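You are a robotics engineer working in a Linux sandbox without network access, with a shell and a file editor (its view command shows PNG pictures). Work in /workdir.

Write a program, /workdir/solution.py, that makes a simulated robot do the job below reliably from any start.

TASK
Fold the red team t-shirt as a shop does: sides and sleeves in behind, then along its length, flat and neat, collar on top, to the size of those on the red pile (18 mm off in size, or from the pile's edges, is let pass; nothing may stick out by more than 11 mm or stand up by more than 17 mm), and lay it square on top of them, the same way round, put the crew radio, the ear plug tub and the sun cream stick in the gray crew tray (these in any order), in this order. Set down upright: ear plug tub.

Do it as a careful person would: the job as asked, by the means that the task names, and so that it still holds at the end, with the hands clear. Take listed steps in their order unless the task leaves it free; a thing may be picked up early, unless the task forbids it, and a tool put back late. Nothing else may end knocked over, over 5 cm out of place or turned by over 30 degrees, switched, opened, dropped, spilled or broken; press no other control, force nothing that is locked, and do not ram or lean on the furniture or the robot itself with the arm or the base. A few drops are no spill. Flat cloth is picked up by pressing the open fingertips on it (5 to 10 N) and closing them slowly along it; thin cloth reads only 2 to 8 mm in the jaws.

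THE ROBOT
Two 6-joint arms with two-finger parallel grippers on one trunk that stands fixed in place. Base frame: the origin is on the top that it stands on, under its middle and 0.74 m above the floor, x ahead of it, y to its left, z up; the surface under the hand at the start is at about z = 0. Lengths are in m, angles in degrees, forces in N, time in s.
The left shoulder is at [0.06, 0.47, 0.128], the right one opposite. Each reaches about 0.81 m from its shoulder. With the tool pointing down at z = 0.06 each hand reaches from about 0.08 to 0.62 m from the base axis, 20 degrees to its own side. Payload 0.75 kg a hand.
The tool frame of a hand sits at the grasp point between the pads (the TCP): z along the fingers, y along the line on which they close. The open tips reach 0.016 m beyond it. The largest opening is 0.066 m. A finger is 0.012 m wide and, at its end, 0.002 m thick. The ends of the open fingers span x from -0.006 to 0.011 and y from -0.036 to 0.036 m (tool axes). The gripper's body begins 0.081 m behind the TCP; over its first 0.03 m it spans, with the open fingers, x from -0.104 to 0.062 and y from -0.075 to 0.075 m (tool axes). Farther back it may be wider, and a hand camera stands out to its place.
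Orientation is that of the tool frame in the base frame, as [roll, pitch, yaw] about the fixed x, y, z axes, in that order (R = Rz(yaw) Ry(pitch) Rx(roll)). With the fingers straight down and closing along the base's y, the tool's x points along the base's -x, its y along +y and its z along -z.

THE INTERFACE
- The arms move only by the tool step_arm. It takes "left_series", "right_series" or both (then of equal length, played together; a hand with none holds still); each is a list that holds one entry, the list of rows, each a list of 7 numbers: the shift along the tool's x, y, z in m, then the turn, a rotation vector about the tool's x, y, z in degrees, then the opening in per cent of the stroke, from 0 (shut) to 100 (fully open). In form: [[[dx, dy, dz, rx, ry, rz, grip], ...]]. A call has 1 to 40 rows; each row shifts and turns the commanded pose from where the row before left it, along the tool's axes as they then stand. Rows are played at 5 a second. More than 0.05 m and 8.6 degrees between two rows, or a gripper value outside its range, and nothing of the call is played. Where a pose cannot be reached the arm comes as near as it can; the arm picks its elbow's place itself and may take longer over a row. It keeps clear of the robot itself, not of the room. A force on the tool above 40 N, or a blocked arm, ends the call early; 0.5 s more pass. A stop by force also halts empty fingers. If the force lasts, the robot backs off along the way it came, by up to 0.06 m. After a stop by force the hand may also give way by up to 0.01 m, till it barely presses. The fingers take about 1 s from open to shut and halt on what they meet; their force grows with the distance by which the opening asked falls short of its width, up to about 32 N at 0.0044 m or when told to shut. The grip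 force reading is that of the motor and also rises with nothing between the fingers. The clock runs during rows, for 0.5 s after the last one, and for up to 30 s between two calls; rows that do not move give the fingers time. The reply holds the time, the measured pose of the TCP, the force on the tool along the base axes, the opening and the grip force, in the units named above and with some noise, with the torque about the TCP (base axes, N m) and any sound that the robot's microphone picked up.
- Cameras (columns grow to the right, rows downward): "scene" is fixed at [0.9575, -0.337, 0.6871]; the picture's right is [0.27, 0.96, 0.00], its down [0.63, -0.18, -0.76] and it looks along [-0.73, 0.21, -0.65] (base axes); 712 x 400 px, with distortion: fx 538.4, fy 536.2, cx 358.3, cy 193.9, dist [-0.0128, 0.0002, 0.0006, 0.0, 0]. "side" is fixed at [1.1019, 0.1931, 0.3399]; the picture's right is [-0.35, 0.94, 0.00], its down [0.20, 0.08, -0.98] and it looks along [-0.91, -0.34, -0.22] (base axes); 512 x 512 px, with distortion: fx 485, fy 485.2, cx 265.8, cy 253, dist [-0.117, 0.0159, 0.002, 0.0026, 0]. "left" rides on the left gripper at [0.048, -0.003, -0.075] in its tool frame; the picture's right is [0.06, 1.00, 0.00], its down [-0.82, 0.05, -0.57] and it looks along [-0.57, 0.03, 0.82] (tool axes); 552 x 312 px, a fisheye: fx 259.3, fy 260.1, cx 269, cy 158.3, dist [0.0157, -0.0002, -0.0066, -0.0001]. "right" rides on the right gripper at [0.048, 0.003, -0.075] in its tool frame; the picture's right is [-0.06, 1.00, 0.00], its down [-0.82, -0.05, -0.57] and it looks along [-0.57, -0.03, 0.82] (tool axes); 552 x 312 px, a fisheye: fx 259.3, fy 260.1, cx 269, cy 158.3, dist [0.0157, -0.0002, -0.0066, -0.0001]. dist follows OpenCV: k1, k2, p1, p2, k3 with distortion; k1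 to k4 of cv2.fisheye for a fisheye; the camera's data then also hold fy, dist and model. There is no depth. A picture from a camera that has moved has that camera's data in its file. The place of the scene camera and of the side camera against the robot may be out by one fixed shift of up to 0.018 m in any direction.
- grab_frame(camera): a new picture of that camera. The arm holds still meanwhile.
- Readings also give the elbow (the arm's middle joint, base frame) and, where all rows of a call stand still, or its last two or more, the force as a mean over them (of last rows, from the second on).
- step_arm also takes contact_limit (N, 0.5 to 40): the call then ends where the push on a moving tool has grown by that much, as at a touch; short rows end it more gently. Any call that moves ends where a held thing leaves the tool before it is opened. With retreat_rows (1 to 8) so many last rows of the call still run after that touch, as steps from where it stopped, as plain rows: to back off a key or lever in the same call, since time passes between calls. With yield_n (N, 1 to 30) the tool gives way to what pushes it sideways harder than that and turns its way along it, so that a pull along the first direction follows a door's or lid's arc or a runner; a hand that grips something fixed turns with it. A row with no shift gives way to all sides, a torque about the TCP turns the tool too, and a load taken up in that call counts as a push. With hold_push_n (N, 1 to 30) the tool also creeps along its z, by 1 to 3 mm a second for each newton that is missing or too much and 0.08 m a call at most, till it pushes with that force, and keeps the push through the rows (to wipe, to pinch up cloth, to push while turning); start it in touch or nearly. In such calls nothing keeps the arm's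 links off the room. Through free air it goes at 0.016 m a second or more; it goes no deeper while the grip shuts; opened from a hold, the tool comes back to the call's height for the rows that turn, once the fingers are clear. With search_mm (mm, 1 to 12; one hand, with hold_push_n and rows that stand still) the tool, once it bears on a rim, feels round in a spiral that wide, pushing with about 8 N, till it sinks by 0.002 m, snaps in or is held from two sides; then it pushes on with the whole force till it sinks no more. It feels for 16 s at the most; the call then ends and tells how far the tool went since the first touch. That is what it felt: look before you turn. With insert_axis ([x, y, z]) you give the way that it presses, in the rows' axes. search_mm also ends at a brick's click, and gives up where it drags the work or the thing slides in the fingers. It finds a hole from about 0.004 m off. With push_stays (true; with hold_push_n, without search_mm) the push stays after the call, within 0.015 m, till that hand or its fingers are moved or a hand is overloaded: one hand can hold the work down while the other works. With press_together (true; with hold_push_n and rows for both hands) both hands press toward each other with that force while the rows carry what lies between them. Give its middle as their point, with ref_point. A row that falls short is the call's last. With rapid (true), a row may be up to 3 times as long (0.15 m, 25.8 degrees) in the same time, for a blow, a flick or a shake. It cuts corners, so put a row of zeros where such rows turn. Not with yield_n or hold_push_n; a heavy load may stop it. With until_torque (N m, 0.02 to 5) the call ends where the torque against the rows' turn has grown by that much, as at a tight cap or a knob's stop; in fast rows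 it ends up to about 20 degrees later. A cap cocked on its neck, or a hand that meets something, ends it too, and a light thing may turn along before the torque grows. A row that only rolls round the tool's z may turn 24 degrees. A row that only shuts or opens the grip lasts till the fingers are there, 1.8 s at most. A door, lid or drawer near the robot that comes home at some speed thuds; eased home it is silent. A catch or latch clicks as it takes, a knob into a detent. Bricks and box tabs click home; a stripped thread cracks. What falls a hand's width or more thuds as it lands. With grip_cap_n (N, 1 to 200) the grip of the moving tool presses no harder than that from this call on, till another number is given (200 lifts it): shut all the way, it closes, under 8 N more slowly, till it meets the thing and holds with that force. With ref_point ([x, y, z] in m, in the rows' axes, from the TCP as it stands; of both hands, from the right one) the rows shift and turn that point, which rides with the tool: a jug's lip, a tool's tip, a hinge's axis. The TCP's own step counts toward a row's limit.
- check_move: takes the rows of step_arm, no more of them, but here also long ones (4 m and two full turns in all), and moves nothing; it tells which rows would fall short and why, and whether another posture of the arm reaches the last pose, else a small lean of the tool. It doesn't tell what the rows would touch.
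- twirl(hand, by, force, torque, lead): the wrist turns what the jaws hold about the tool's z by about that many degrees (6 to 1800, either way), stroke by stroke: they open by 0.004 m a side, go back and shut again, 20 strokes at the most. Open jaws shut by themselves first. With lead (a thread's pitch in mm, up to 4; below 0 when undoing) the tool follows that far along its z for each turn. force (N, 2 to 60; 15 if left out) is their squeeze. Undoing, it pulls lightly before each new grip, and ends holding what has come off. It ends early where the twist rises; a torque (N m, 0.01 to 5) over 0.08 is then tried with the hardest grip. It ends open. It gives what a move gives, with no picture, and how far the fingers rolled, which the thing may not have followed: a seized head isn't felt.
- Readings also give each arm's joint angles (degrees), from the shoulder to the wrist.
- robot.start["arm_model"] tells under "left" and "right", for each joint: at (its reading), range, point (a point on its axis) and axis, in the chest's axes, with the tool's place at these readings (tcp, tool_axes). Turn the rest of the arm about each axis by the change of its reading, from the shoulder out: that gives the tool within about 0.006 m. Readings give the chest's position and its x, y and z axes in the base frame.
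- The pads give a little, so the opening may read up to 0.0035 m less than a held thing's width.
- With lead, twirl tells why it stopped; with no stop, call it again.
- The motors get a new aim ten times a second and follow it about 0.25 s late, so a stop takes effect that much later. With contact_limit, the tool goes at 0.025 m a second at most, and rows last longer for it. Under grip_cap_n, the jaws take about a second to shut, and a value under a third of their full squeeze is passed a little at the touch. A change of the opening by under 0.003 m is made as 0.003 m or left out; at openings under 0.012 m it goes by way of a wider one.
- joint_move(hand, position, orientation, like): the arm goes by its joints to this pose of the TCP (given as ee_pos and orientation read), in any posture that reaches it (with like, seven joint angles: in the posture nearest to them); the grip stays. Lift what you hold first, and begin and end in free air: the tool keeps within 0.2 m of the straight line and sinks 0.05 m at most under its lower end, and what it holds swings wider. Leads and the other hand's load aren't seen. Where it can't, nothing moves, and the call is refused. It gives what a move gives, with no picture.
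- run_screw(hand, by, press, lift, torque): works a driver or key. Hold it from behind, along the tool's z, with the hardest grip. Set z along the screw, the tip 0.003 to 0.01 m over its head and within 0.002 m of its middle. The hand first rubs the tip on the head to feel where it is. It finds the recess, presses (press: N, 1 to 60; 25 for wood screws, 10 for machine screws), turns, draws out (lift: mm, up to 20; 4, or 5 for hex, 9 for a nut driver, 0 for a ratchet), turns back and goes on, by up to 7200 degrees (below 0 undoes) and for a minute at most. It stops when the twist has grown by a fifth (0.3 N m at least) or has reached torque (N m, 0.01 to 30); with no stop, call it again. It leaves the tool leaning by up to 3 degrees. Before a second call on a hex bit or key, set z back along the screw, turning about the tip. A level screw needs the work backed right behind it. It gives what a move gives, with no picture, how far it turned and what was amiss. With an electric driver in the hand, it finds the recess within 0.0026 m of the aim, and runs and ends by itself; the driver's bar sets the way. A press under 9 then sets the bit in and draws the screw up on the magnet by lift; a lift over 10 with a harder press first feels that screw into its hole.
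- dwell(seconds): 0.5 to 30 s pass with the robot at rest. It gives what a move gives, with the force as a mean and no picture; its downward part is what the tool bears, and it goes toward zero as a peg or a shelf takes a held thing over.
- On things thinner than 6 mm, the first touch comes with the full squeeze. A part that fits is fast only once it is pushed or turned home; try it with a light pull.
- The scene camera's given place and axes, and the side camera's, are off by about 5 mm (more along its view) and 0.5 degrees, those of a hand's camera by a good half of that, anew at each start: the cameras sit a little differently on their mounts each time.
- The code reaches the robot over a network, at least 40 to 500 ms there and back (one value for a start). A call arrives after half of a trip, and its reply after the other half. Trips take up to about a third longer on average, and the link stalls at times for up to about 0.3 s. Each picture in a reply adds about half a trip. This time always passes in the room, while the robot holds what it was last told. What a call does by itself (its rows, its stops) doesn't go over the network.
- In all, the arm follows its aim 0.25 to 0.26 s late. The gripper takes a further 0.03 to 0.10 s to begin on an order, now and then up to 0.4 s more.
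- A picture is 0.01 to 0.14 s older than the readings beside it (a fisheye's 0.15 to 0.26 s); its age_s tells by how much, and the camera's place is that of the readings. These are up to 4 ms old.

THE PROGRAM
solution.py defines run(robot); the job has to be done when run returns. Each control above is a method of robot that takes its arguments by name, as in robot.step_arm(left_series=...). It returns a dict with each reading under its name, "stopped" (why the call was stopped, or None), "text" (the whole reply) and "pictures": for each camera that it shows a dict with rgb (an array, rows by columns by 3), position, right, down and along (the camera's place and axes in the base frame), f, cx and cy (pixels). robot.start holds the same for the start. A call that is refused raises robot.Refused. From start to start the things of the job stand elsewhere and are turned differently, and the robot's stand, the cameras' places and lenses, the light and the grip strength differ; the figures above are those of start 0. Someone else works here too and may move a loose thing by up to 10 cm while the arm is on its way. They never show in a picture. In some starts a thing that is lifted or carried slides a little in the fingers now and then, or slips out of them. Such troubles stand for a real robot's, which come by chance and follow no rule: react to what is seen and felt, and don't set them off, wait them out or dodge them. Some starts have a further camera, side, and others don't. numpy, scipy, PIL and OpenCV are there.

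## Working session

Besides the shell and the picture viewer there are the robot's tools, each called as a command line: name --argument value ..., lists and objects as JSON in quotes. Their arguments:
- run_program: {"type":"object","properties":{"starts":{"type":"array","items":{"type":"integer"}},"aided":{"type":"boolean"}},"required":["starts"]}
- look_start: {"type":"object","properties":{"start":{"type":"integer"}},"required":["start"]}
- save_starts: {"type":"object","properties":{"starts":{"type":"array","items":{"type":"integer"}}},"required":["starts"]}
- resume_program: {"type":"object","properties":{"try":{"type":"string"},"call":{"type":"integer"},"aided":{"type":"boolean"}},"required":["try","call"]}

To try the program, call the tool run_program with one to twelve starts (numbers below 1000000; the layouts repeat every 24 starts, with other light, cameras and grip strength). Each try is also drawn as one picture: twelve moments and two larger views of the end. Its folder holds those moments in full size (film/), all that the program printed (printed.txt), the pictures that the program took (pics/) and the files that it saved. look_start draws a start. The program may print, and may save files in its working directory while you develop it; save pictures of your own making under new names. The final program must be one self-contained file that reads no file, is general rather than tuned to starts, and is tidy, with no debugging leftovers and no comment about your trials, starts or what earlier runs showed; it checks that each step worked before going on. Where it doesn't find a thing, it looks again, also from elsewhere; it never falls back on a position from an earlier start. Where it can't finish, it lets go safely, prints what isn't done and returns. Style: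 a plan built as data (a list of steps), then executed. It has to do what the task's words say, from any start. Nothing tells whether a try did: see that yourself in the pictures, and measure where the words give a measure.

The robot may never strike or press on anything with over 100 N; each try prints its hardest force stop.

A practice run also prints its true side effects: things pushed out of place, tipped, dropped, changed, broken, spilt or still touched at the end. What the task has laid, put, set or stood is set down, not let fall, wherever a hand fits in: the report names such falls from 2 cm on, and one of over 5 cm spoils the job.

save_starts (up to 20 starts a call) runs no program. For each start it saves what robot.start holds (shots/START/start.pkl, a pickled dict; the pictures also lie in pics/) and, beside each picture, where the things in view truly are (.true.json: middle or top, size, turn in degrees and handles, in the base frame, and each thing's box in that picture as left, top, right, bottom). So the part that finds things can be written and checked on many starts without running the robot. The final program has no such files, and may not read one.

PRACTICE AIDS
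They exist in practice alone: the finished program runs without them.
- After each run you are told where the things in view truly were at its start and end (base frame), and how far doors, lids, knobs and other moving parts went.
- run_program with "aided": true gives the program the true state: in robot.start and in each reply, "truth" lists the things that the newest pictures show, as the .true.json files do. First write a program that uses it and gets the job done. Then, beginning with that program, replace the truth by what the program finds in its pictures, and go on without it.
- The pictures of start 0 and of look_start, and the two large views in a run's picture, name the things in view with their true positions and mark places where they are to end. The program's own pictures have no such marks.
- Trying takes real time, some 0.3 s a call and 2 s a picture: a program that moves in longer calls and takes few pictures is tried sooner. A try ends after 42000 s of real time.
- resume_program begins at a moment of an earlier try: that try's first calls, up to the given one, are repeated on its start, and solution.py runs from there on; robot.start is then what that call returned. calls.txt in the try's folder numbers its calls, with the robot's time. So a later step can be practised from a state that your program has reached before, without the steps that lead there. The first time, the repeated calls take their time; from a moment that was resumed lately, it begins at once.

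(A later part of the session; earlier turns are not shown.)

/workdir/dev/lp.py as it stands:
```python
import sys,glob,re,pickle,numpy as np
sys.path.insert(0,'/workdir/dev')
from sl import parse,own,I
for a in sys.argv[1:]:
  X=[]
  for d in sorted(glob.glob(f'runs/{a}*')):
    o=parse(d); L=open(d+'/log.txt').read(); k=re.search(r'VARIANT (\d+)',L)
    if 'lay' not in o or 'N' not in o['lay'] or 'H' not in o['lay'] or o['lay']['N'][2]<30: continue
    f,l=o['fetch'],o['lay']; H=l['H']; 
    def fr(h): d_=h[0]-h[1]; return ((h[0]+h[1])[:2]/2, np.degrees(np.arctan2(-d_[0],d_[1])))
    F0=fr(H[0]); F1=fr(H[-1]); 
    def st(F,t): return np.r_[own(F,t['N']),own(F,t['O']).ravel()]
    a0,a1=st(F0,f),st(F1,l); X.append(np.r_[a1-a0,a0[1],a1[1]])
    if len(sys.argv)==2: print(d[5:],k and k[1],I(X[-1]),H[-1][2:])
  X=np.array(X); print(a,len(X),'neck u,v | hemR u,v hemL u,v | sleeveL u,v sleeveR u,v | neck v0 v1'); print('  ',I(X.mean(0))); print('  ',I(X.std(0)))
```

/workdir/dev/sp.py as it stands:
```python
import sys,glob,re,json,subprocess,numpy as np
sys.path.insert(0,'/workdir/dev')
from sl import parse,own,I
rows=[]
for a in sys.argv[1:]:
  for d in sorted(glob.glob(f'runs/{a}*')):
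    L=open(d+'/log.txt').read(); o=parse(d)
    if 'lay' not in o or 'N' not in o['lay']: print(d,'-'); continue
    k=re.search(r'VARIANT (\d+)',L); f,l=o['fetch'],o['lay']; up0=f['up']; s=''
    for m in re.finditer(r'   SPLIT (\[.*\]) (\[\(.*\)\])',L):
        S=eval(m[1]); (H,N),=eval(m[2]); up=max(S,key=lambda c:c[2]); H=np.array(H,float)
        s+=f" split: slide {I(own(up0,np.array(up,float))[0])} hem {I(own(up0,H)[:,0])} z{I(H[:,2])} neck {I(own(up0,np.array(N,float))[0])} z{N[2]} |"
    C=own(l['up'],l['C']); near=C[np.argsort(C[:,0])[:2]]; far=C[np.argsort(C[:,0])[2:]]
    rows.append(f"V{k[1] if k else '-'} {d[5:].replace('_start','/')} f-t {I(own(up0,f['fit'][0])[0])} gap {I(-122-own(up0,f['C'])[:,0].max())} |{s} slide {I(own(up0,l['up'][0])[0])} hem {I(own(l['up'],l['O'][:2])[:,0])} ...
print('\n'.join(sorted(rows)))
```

```bash
cd /workdir; python3 dev/sp.py 076; python3 dev/lp.py 076 | tail -3; python3 dev/fl.py -s lay,smooth 076; python3 dev/fl.py -s smooth 076 >/dev/null; grep -c "CHECK FAILED" runs/076*/log.txt
```

```text
V- 076/168 f-t 1 gap 24 | slide 0 hem [-115,-113] z[47,51] neck [-110,-3] far [120,120] v [-121,103] [-102,90] w 224 top 0.072
V- 076/171 f-t 6 gap 35 | slide 0 hem [-101,-115] z[49,52] neck [-105,-2] far [121,132] v [-106,98] [-89,95] w 204 top 0.074
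V- 076/178 f-t 5 gap 13 | slide 0 hem [-114,-115] z[52,55] neck [-103,-7] far [116,125] v [-102,119] [-98,91] w 221 top 0.077
V- 076/179 f-t 7 gap 20 | slide 1 hem [-106,-110] z[52,50] neck [-108,-14] far [121,126] v [-108,114] [-100,96] w 222 top 0.071
V- 076/180 f-t -2 gap 20 | slide 0 hem [-96,-95] z[51,52] neck [-97,-8] far [121,130] v [-114,100] [-98,98] w 213 top 0.072
V- 076/181 f-t 7 gap 43 | slide 0 hem [-110,-111] z[50,52] neck [-103,21] far [120,129] v [-109,108] [-107,88] w 217 top 0.071
V- 076/182 f-t 3 gap 21 | slide 0 hem [-116,-111] z[56,51] neck [-110,-2] far [119,119] v [-92,110] [-90,87] w 202 top 0.071
V- 076/183 f-t 7 gap 30 | slide 0 hem [-120,-114] z[50,53] neck [-103,10] far [115,119] v [-101,107] [-96,101] w 208 top 0.078
V- 076/184 f-t -1 gap 37 | slide 0 hem [-110,-125] z[51,50] neck [-103,-13] far [115,129] v [-115,93] [-97,87] w 208 top 0.071
V- 076/185 f-t 5 gap 44 | slide 0 hem [-122,-116] z[50,54] neck [-109,-8] far [120,120] v [-116,99] [-95,93] w 215 top 0.075
V- 076/186 f-t 1 gap 26 | slide 0 hem [-121,-117] z[51,48] neck [-110,-1] far [115,118] v [-105,113] [-95,82] w 218 top 0.074
V- 076/187 f-t 8 gap 41 | slide 0 hem [-101,-106] z[56,49] neck [-107,12] far [119,130] v [-119,112] [-89,102] w 231 top 0.076
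076 12 neck u,v | hemR u,v hemL u,v | sleeveL u,v sleeveR u,v | neck v0 v1
   [4, -6, -180, -14, -176, 3, -17, 12, -16, -9, 2, -4]
   [4, 10, 10, 10, 10, 10, 8, 8, 10, 5, 7, 11]
V- 076/168 | L[108,106,98] R[118,117,108] w226 n[-110,-3] f[120,120] t72 slide 0 g5.3/5.5 | L[109,106,97] R[118,117,108] w227 n[-110,-3] f[120,120] t72
V- 076/171 | L[108,108,105] R[111,108,102] w219 n[-105,-2] f[121,132] t74 slide 0 g4.6/6.7 | L[108,107,105] R[116,114,103] w224 n[-105,-6] f[120,132] t69
V- 076/178 | L[118,110,96] R[123,119,110] w241 n[-103,-7] f[116,125] t77 slide 0 g3.6/5.7 | L[120,112,98] R[120,117,110] w240 n[-102,1] f[116,123] t73
V- 076/179 | L[112,108,104] R[121,116,112] w233 n[-108,-14] f[121,126] t71 slide 1 g7.0/6.3 | L[116,109,105] R[123,118,112] w239 n[-107,-11] f[121,125] t70
V- 076/180 | L[109,108,103] R[113,110,107] w222 n[-97,-8] f[121,130] t72 slide 0 g4.8/5.6 | L[110,110,104] R[113,111,107] w223 n[-97,-7] f[121,130] t72
V- 076/181 | L[126,122,106] R[108,108,108] w234 n[-103,21] f[120,129] t71 slide 0 g5.0/6.8 | L[122,118,105] R[109,108,108] w231 n[-102,14] f[120,129] t71
V- 076/182 | L[113,110,104] R[101,98,93] w214 n[-110,-2] f[119,119] t71 slide 0 g5.2/6.3 | L[112,109,103] R[101,98,93] w213 n[-109,0] f[119,119] t70
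V- 076/183 | L[116,112,99] R[106,103,103] w222 n[-103,10] f[115,119] t78 slide 0 g6.2/5.5 | L[115,112,99] R[109,109,103] w224 n[-103,10] f[114,119] t72
V- 076/184 | L[108,107,97] R[114,109,103] w222 n[-103,-13] f[115,129] t71 slide 0 g2.7/6.9 | L[107,107,97] R[114,110,104] w221 n[-103,-12] f[115,129] t70
V- 076/185 | L[116,114,106] R[111,107,99] w227 n[-109,-8] f[120,120] t75 slide 0 g4.1/4.1 | L[117,114,105] R[113,111,100] w230 n[-109,-9] f[120,120] t71
V- 076/186 | L[113,107,97] R[111,107,102] w224 n[-110,-1] f[115,118] t74 slide 0 g6.5/5.0 | L[112,107,97] R[114,109,102] w226 n[-109,-3] f[116,118] t73
V- 076/187 | L[112,111,104] R[118,117,104] w230 n[-107,12] f[119,130] t76 slide 0 g5.9/4.6 | L[111,110,104] R[120,118,105] w231 n[-105,10] f[122,131] t74
runs/076_start168/log.txt:0
runs/076_start171/log.txt:0
runs/076_start178/log.txt:0
runs/076_start179/log.txt:0
runs/076_start180/log.txt:0
runs/076_start181/log.txt:0
runs/076_start182/log.txt:0
runs/076_start183/log.txt:0
runs/076_start184/log.txt:0
runs/076_start185/log.txt:0
runs/076_start186/log.txt:0
runs/076_start187/log.txt:0
```

View /workdir/view/a.png

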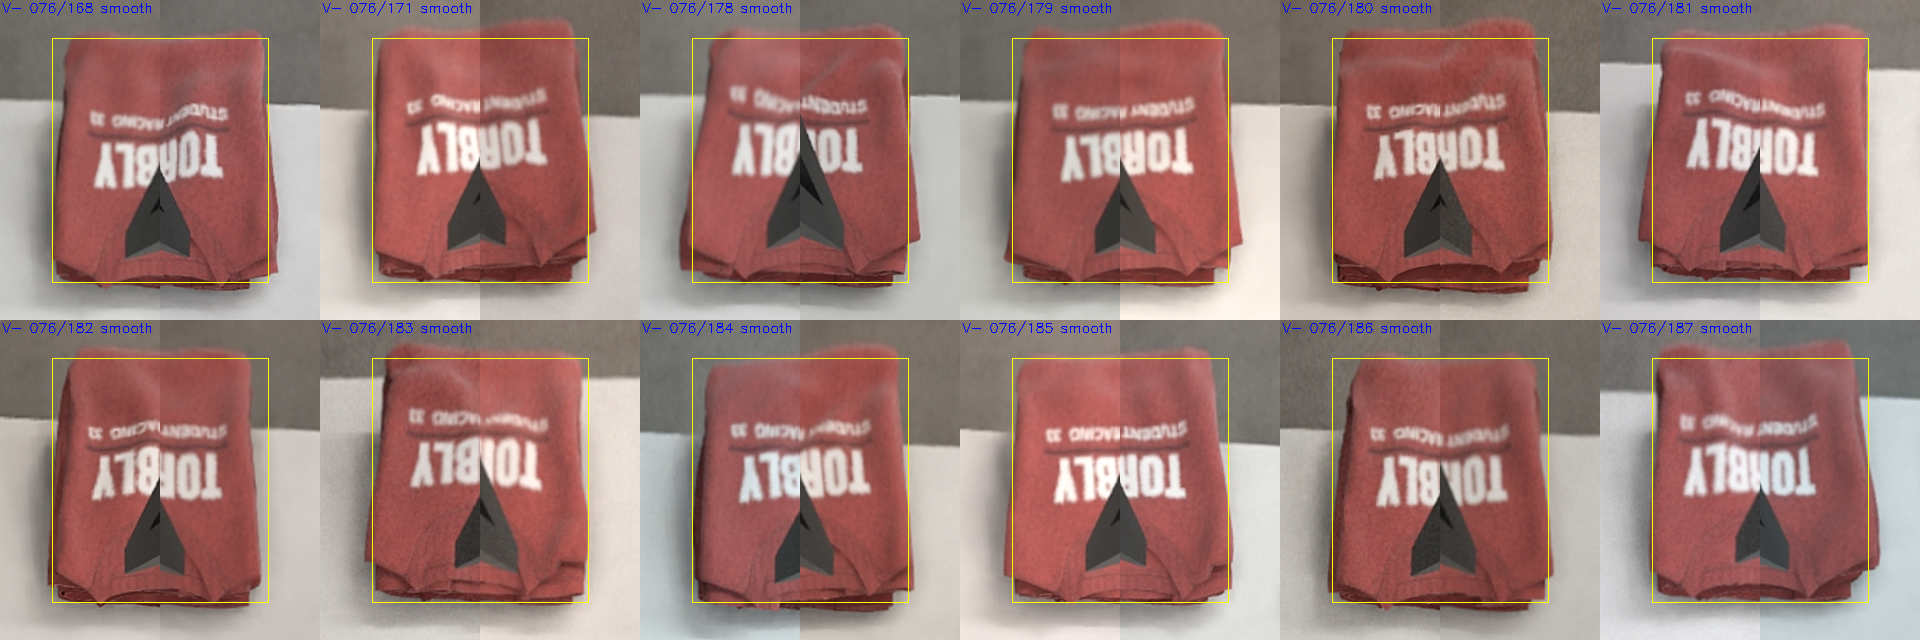

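```bash
cd /workdir; ls runs/076_start168/pics | tail -8; ls runs/076_start168/film; cat runs/076_start168/pics/$(ls runs/076_start168/pics | grep json | tail -3 | head -1) | cut -c1-900; echo; head -c 900 runs/076_start168/calls.txt; sed -n '/^def check_on_pile/,/^def return_pile/p' src/60_pile.py
```

```text
183_left.json
183_left.png
184_right.json
184_right.png
187_scene.json
187_scene.png
188_side.json
188_side.png
00_0s.png
01_21s.png
02_40s.png
03_64s.png
04_86s.png
05_102s.png
06_120s.png
07_134s.png
08_168s.png
09_212s.png
10_236s.png
11_259s.png
{"position": [0.282, -0.069, 0.289], "right": [0.1521, 0.9883, 0.0098], "down": [0.7958, -0.1283, 0.5918], "along": [0.5862, -0.0822, -0.806], "f": 259.3, "cx": 269.0, "cy": 158.3, "fy": 260.1, "dist": [0.0157, -0.0002, -0.0066, -0.0001], "model": "fisheye", "age_s": 0.221}

1 1.4 s joint_move
2 2.6 s joint_move
3 2.7 s grab_frame
4 4.7 s step_arm
5 4.8 s grab_frame
6 6.4 s step_arm
7 8.3 s step_arm
8 8.4 s grab_frame
9 10.0 s step_arm
10 12.0 s step_arm
11 12.0 s grab_frame
12 14.2 s step_arm
13 14.3 s grab_frame
14 16.3 s step_arm
15 16.4 s grab_frame
16 18.8 s step_arm
17 18.8 s grab_frame
18 21.4 s step_arm
19 21.5 s grab_frame
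20 23.3 s step_arm
21 23.3 s grab_frame
22 27.2 s step_arm
23 27.2 s grab_frame
24 29.4 s step_arm
25 29.5 s grab_frame
26 31.1 s step_arm
27 33.6 s step_arm
28 33.7 s grab_frame
29 35.9 s step_arm
30 36.0 s grab_frame
31 38.0 s step_arm
32 38.0 s grab_frame
33 40.5 s step_arm
34 40.5 s grab_frame
35 43.1 s step_arm
36 43.2 s grab_frame
37 45.0 s step_arm
38 45.0 s grab_frame
39 48.9 s step_arm
40 48.9 s grab_frame
41 51.1 s step_arm
42 51.2 s grab_frame
43 53.4 s step_arm
44 57.0 s step_arm
45 57.0 s grab_frame
46 58.8 s step_armdef check_on_pile(job):
    views = look_from(job.rig, {hand: Pose(job.pile.at(-0.15, 0.11 * arm.side, 0.2), tool_axes(job.pile.yaw), STROKE)
                                for hand, arm in job.rig.arms.items()})
    job.rig.park()
    fit = fit_shirt(views, job.shirt)
    job.shirt = fit.values
    corners = job.pile.shifted(-PILE_OFFSET).to_own(job.shirt.outline())
    if fit.seen < 0.5 or np.abs(np.r_[corners.max(0), -corners.min(0)] - [0.122, 0.1075] * 2).max() > 0.018:
        raise Failed("the shirt does not lie square on the pile")


def lay_on_pile(job):
    """Draw the fold up over the pile to its far edge. The near edge smooths out the lower half."""
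    rig, pile = job.rig, job.pile
    shirt = find_shirt(job, job.shirt)
    room = shirt.frame.to_own(pile.at(-NEAR_FACE.depth, 0))[0]
    pinch(job, across(rig, shirt, shirt.frame, min(shirt.length - 0.014, room - 0.026), CLOTH_Z + 0.004), 0.04)
    carry(rig, [across(rig, shirt, pile, along, z, 0.002) for along, z in LAYING_STROKE], speed=0.245, turn_speed=42)
    leave_fold(rig, heading(pile.yaw))
    job.shirt = on_pile(replace(shirt, edges=dict.fromkeys(shirt.edges, FOLDED_EDGE), skew=0), pile)
    check_on_pile(job)


def smooth_shoulders(job, u=0.068):
    """Stroke outward over the shoulders with the open fingertips, which lays down a side fold that stands up."""
    rig, frame, z = job.rig, job.shirt.frame, PILE_HEIGHT + 0.024
    way = [{hand: Pose(frame.at(u, arm.side * v, z + rise), tool_axes(frame.yaw - 90 * arm.side, 38), 0.06)
            for hand, arm in rig.arms.items()} for v, rise in ((0.06, 0.065), (0.06, 0.01), (0.06, 0), (0.135, 0), (0.17, 0.065))]
    rig.move(in_turn(way[:2]), speed=TRAVEL)
    rig.move(in_turn(way[2:4]), speed=0.08)
    rig.move(in_turn(way[4:]), speed=TRAVEL)
    rig.park()
    check_on_pile(job)


def return_pile(job):
```

```bash
cd /workdir && ls && ls src dev && wc -l src/*.py
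```

```text
__pycache__
dev
pics
runs
shots
solution.py
src
src_old1
src_old2
src_old3
src_old4
src_old5
src_old6
start0
view
dev:
a1.py
a10.py
a11.py
a12.py
a13.py
a14.py
a15.py
a2.py
a3.pkl
a3.py
a4.py
a5.py
a6.py
a7.py
a8.py
a9.py
b.sh
cam.py
dbg.py
dry.py
dv.py
e1.py
e10.py
e11.py
e12.py
e13.py
e14.py
e15.py
e16.py
e17.py
e18.py
e19.py
e2.py
e20.py
e21.py
e22.py
e23.py
e24.py
e25.py
e26.py
e27.py
e28.py
e29.py
e3.py
e30.py
e31.py
e32.py
e4.py
e40.py
e41.py
e5.py
e6.py
e7.py
e8.py
e9.py
ed.py
ev.py
feas.py
fl.py
fold_common.py
fv.py
go.sh
kin.py
lg.sh
lib0.py
lo.py
lp.py
mont.py
off.py
pileo.py
pu.py
pv.py
rg.py
runner.py
sl.py
sm.py
sp.py
sv.py
t1.py
t2.py
t3.py
t4.py
tl.py
top.py
truth.py
two.py
wd.py
x_f.py
x_lay.py
x_lay2.py
x_lay3.py
x_nochk.py
x_p.py
x_sm.py
x_sm2.py
xl.sh

src:
00_head.py
10_geometry.py
20_arm.py
30_vision.py
40_calibrate.py
50_fold.py
60_pile.py
70_tray.py
80_plan.py
90_run.py
   27 src/00_head.py
   81 src/10_geometry.py
  205 src/20_arm.py
  206 src/30_vision.py
  162 src/40_calibrate.py
  158 src/50_fold.py
  234 src/60_pile.py
  218 src/70_tray.py
   33 src/80_plan.py
   33 src/90_run.py
 1357 total
```

```bash
cd /workdir && cat src/00_head.py src/10_geometry.py src/20_arm.py
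```

```text
"""Fold the team t-shirt, lay it on the pile and put the crew's things in the tray."""
import re
from collections import namedtuple
from dataclasses import astuple, dataclass, field, replace
from itertools import takewhile

import cv2
import numpy as np
from scipy import ndimage, optimize
from scipy.spatial.transform import Rotation

HANDS = ("left", "right")
UP = np.array([0.0, 0.0, 1.0])


class Failed(Exception):
    """A step did not work."""


class Blocked(Failed):
    """The robot ended a move early."""


class Moved(Failed):
    """A thing has been moved since it was last seen, so the step has to begin again."""


# ---------------------------------------------------------------- geometry

def turn(vector):
    """Rotation matrix of a rotation vector in degrees."""
    return cv2.Rodrigues(np.radians(np.asarray(vector, float)))[0]


def turn_of(matrix):
    """Rotation vector in degrees of a rotation matrix."""
    return Rotation.from_matrix(matrix).as_rotvec(degrees=True)


def heading(yaw):
    """Level unit vector that points yaw degrees to the left of straight ahead."""
    return np.array([np.cos(np.radians(yaw)), np.sin(np.radians(yaw)), 0.0])


def unit(vector):
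    return vector / (np.linalg.norm(vector, axis=-1, keepdims=True) + 1e-12)


def tool_axes(yaw=0.0, lean=0.0, roll=0.0):
    """Fingers down and the camera facing yaw; the tips lean ahead of it and roll to its left."""
    return turn(UP * yaw) @ turn([roll, 0, 0]) @ turn([0, -lean, 0]) @ np.diag([-1.0, 1.0, -1.0])


@dataclass
class Frame:
    """A place and a direction on the table: u runs along yaw, v to its left."""
    x: float
    y: float
    yaw: float

    def at(self, u, v, z=0.0):
        return np.array([self.x, self.y, z]) + u * heading(self.yaw) + v * heading(self.yaw + 90)

    def shifted(self, u, v=0.0):
        return Frame(*self.at(u, v)[:2], self.yaw)

    def to_table(self, points):
        return np.asarray(points) @ turn(UP * self.yaw)[:2, :2].T + [self.x, self.y]

    def to_own(self, points):
        return (np.asarray(points)[..., :2] - [self.x, self.y]) @ turn(UP * self.yaw)[:2, :2]


def off_by(frame, goal, along, aside, turned):
    """The squares of how far a frame is from a goal, each in units of what may pass."""
    return ((np.r_[goal.to_own(frame.at(0, 0)), frame.yaw - goal.yaw] / [along, aside, turned]) ** 2).sum()


def side_distances(points, polygon):
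    """The distance from each point to each side of a polygon."""
    sides = np.roll(polygon, -1, 0) - polygon
    offsets = points[:, None] - polygon[None]
    along = np.clip((offsets * sides).sum(-1) / ((sides ** 2).sum(-1) + 1e-12), 0, 1)
    return np.linalg.norm(offsets - along[..., None] * sides, axis=-1)


def points_along(polygon, count=100):
    """Evenly spaced points round a polygon."""
    closed = np.vstack([polygon, polygon[:1]])
    way = np.r_[0, np.cumsum(np.linalg.norm(np.diff(closed, axis=0), axis=1))]
    return np.stack([np.interp(np.arange(count) * way[-1] / count, way, column) for column in closed.T], 1)


def robust_fit(residuals_for, start, spread, scales):
    """Gauss-Newton fit with a Cauchy loss, held to start by a prior of the given spread.

    residuals_for(x) pairs up the data at x and returns the residual function for these pairs.
    """
    x, spread = np.array(start, float), np.asarray(spread, float)
    for scale in scales:
        residuals = residuals_for(x)
        r = residuals(x)
        jacobian = np.stack([(residuals(x + step) - r) * 1e3 for step in np.diag(spread * 1e-3)], 1)
        weighted = jacobian.T / (1 + (r / scale) ** 2) / max(scale, 1.0) ** 2
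        x -= spread * np.linalg.solve(weighted @ jacobian + np.eye(len(x)), weighted @ r + (x - start) / spread)
    return x, residuals_for(x)(x)


# ---------------------------------------------------------------- arms

UPPER_ARM, ELBOW_OFFSET, FOREARM, HAND = 0.306, 11.31, 0.300, 0.200
TIP = 0.016                     # fingertips beyond the TCP
STROKE = 0.066
WRIST_REACH = 0.594             # from the shoulder, short of a stretched arm
BASE_CLEARANCE = 0.18           # of the gripper's body from the shoulder's axis
ROW_TIME, ROW_SHIFT, ROW_TURN, ROWS_PER_CALL = 0.2, 0.049, 8.4, 40
TRAVEL = 0.22                   # speed through free air

# Where a hand is to be: the point between the fingertips, the tool's axes, the opening.
Pose = namedtuple("Pose", "tip axes opening", defaults=(None, None, None))
Stop = namedtuple("Stop", "reason rows_left")


class Arm:
    """One arm: its kinematics, the errors of its readings, and the sag and friction of its joints."""

    # Joint offsets (degrees), shift of the base, shift and turn of the camera on its mount.
    ERROR_SPREAD = np.array([0.7, 0.4, 0.5, 2, 2, 4, 0.005, 0.002, 0.002, 0.002, 0.002, 0.002, 0.3, 0.3, 0.3])

    def __init__(self, name):
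        self.name = name
        self.side = 1 if name == "left" else -1
        self.shoulder = np.array([0.06, 0.47 * self.side, 0.128])
        self.rest_pose = Pose(np.array([0.24, 0.36 * self.side, 0.24]), tool_axes(), STROKE)
        self.errors = np.zeros(len(self.ERROR_SPREAD))
        self.aim = None             # the TCP pose that the robot was last told
        self.aim_guessed = True
        self.pose = None            # the true pose that this aim is meant to give
        self.trend = np.zeros(6)    # the way in which each joint last moved, -1 to 1

    def forward(self, q):
        """TCP and tool axes for joint angles in degrees."""
        waist = turn(UP * q[0])
        forearm = waist @ turn([0, q[1] + q[2], 0])
        axes = forearm @ turn(UP * q[3]) @ turn([0, q[4], 0]) @ turn(UP * q[5])
        upper = waist @ turn([0, q[1] + ELBOW_OFFSET, 0])
        return self.shoulder + UPPER_ARM * upper[:, 2] + FOREARM * forearm[:, 2] + HAND * axes[:, 2], axes

    def inverse(self, tcp, axes):
        wrist = tcp - HAND * axes[:, 2] - self.shoulder
        bend = np.arccos(np.clip((wrist @ wrist - UPPER_ARM ** 2 - FOREARM ** 2) / (2 * UPPER_ARM * FOREARM), -1, 1))
        upper = (np.arctan2(np.hypot(*wrist[:2]), wrist[2])
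                 - np.arctan2(FOREARM * np.sin(bend), UPPER_ARM + FOREARM * np.cos(bend)))
        waist, upper, bend = np.degrees([np.arctan2(wrist[1], wrist[0]), upper, bend])
        m = (turn(UP * waist) @ turn([0, upper + bend, 0])).T @ axes
        wrist_angles = np.arctan2(m[1, 2], m[0, 2]), np.arccos(np.clip(m[2, 2], -1, 1)), np.arctan2(m[2, 1], -m[2, 0])
        return np.array([waist, upper - ELBOW_OFFSET, bend + ELBOW_OFFSET, *np.degrees(wrist_angles)])

    def read(self, reply):
        """TCP and tool axes as the motors tell them."""
        return (np.array(reply[self.name + "_ee_pos"]),
                Rotation.from_euler("xyz", reply[self.name + "_orientation"], degrees=True).as_matrix())

    def true_tcp(self, q, errors=None):
        errors = self.errors if errors is None else errors
        tcp, axes = self.forward(q + errors[:6])
        return tcp + errors[6:9], axes

    def true_pose(self, reply):
        tcp, axes = self.true_tcp(self.inverse(*self.read(reply)))
        return Pose(tcp + TIP * axes[:, 2], axes, reply[self.name + "_width"])

    def joints_for(self, pose):
        return self.inverse(pose.tip - TIP * pose.axes[:, 2] - self.errors[6:9], pose.axes) - self.errors[:6]

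    def stretch(self, tip, axes):
        return np.linalg.norm(tip - (TIP + HAND) * axes[:, 2] - self.errors[6:9] - self.shoulder)

    def reaches(self, pose):
        """Whether a pose near the table is within the arm's stretch and clear of its base."""
        body = pose.tip - 0.1 * pose.axes[:, 2] - self.shoulder
        return self.stretch(pose.tip, pose.axes) < WRIST_REACH and np.hypot(*body[:2]) > BASE_CLEARANCE

    def within_reach(self, pose):
        """The pose, tilted about the fingertips just as far as it takes to reach it."""
        axes, outward = pose.axes, unit(pose.tip - self.shoulder)
        for _ in range(360):
            if self.stretch(pose.tip, axes) <= WRIST_REACH:
                return pose._replace(axes=axes)
            axes = turn(0.25 * unit(np.cross(axes[:, 2], outward))) @ axes
        raise Failed(f"the {self.name} hand cannot reach {np.round(pose.tip, 2)}")

    def lean_to_reach(self, tip, yaw):
        """The least lean with which the fingertips get to tip, or else come nearest."""
        return min(range(46), key=lambda lean: max(self.stretch(tip, tool_axes(yaw, lean)), WRIST_REACH - 0.008))

    def aim_for(self, q):
        """The TCP pose to command so that the joints come to rest at q despite sag and friction."""
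        upper, forearm = np.sin(np.radians([q[1] + ELBOW_OFFSET, q[1] + q[2]]))
        direction = self.forward(q)[1][:, 2]
        ahead, aside = direction @ heading(q[0]), direction @ heading(q[0] + 90)
        sag = np.array([0, 0.16 + 0.8 * upper + 0.63 * forearm + 0.18 * ahead, 0.28 * forearm + 0.2 * ahead,
                        -0.45 * aside * forearm, 0, 0])
        friction = np.array([0.07, 0.12 + 0.5 * abs(sag[1]), 0.28 + 0.3 * abs(sag[2]), 0.13, 0.18, 0.14])
        return self.forward(q - sag + friction * self.trend)

    def row_to(self, pose):
        """The step_arm row that leads to pose; the arm's state is carried on to it."""
        q = self.joints_for(pose)
        self.trend = np.clip(self.trend + (q - self.joints_for(self.pose)) / 0.1, -1, 1)
        tcp, axes = self.aim_for(q)
        shift, rotation = self.aim[1].T @ (tcp - self.aim[0]), turn_of(self.aim[1].T @ axes)
        shift *= min(1.0, ROW_SHIFT / (np.linalg.norm(shift) + 1e-12))
        rotation *= min(1.0, ROW_TURN / (np.linalg.norm(rotation) + 1e-12))
        self.aim, self.pose = (self.aim[0] + self.aim[1] @ shift, self.aim[1] @ turn(rotation)), pose
        return [float(value) for value in (*shift, *rotation, np.clip(100 * pose.opening / STROKE, 0, 100))]


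def between(a, b, share):
    return Pose(a.tip + share * (b.tip - a.tip), a.axes @ turn(share * turn_of(a.axes.T @ b.axes)), b.opening)


class Rig:
    """The robot, moved by true fingertip poses in the base frame."""

    def __init__(self, robot):
        self.robot = robot
        self.reply = robot.start
        self.arms = {name: Arm(name) for name in HANDS}
        self.scene_errors = np.zeros(6)
        for arm in self.arms.values():
            self.resume_from_reading(arm)

    def resume_from_reading(self, arm):
        opening = arm.pose.opening if arm.pose else self.width(arm.name)
        arm.trend, arm.pose = np.zeros(6), arm.true_pose(self.reply)._replace(opening=opening)
        arm.aim, arm.aim_guessed = arm.aim_for(arm.inverse(*arm.read(self.reply))), True

    def where(self, hand):
        return self.arms[hand].true_pose(self.reply)

    def width(self, hand):
        return self.reply[hand + "_width"]

    def jump(self, hand, pose):
        """Go through free air by the joints, which also makes the commanded pose known exactly."""
        arm = self.arms[hand]
        joints = arm.joints_for(pose)
        tcp, axes = arm.forward(joints)
        angles = Rotation.from_matrix(axes).as_euler("xyz", degrees=True)
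        try:
            self.reply = self.robot.joint_move(hand=hand, position=tcp.tolist(), orientation=angles.tolist(),
                                               like=np.insert(joints, 2, 0).tolist())
        except self.robot.Refused:
            return self.move({hand: [pose._replace(opening=None)]}, speed=TRAVEL)
        arm.aim, arm.aim_guessed, arm.trend = (tcp, axes), False, np.zeros(6)
        arm.pose = pose._replace(opening=arm.pose.opening)
        if self.reply["stopped"]:
            self.resume_from_reading(arm)
            raise Failed(f"the {hand} arm was stopped: {self.reply['stopped']}")

    def route(self, ways, speed=0.15, turn_speed=35.0, rest=0, start=None):
        """One pose a row for each hand, straight from way point to way point, the hands in step.

        What a way point leaves out stays as it was.
        """
        rows = {hand: [start[hand][-1] if start else self.arms[hand].pose] for hand in ways}
        for points in zip(*ways.values()):
            legs = {hand: (rows[hand][-1], Pose(*(old if new is None else new
                                                  for old, new in zip(rows[hand][-1], point))))
                    for hand, point in zip(ways, points)}
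            seconds = max(max(np.linalg.norm(b.tip - a.tip) / speed,
                              np.linalg.norm(turn_of(a.axes.T @ b.axes)) / turn_speed) for a, b in legs.values())
            count = max(1, int(np.ceil(seconds / ROW_TIME - 0.01)))
            for hand, (a, b) in legs.items():
                rows[hand] += [between(a, b, (i + 1) / count) for i in range(count)]
        return {hand: (start[hand] if start else []) + poses[1:] + poses[-1:] * rest for hand, poses in rows.items()}

    def play(self, rows, **options):
        """Play one pose a row. Returns the Stop if the robot ends early."""
        rows = {hand: [self.arms[hand].within_reach(pose) for pose in poses] for hand, poses in rows.items()}
        for first in range(0, len(next(iter(rows.values()))), ROWS_PER_CALL):
            series = {hand + "_series": [[self.arms[hand].row_to(pose) for pose in poses[first:first + ROWS_PER_CALL]]]
                      for hand, poses in rows.items()}
            self.reply = self.robot.step_arm(**series, **options)
            reason = self.reply["stopped"] or ("out of reach" if "out of reach" in self.reply["text"] else None)
            if reason:
                for hand in rows:
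                    self.resume_from_reading(self.arms[hand])
                row = re.search(r"row (\d+)", reason)
                played = first + max(1, int(row[1]) - 1 if row else 0)
                return Stop(reason, {hand: poses[played:] for hand, poses in rows.items()})
        return None

    def run(self, rows, **options):
        stop = self.play(rows, **options)
        if stop:
            raise Blocked(f"the move ended early: {stop.reason}")

    def move(self, ways, **pace):
        self.run(self.route(ways, **pace))

    def park(self, hands=HANDS):
        self.move({hand: [self.arms[hand].rest_pose] for hand in hands}, speed=TRAVEL)
        for hand in hands:
            if self.arms[hand].aim_guessed:
                self.jump(hand, self.arms[hand].rest_pose)

    def look(self, camera):
        picture = self.robot.grab_frame(camera=camera)["pictures"][camera]
        return View(self, camera, picture)
```

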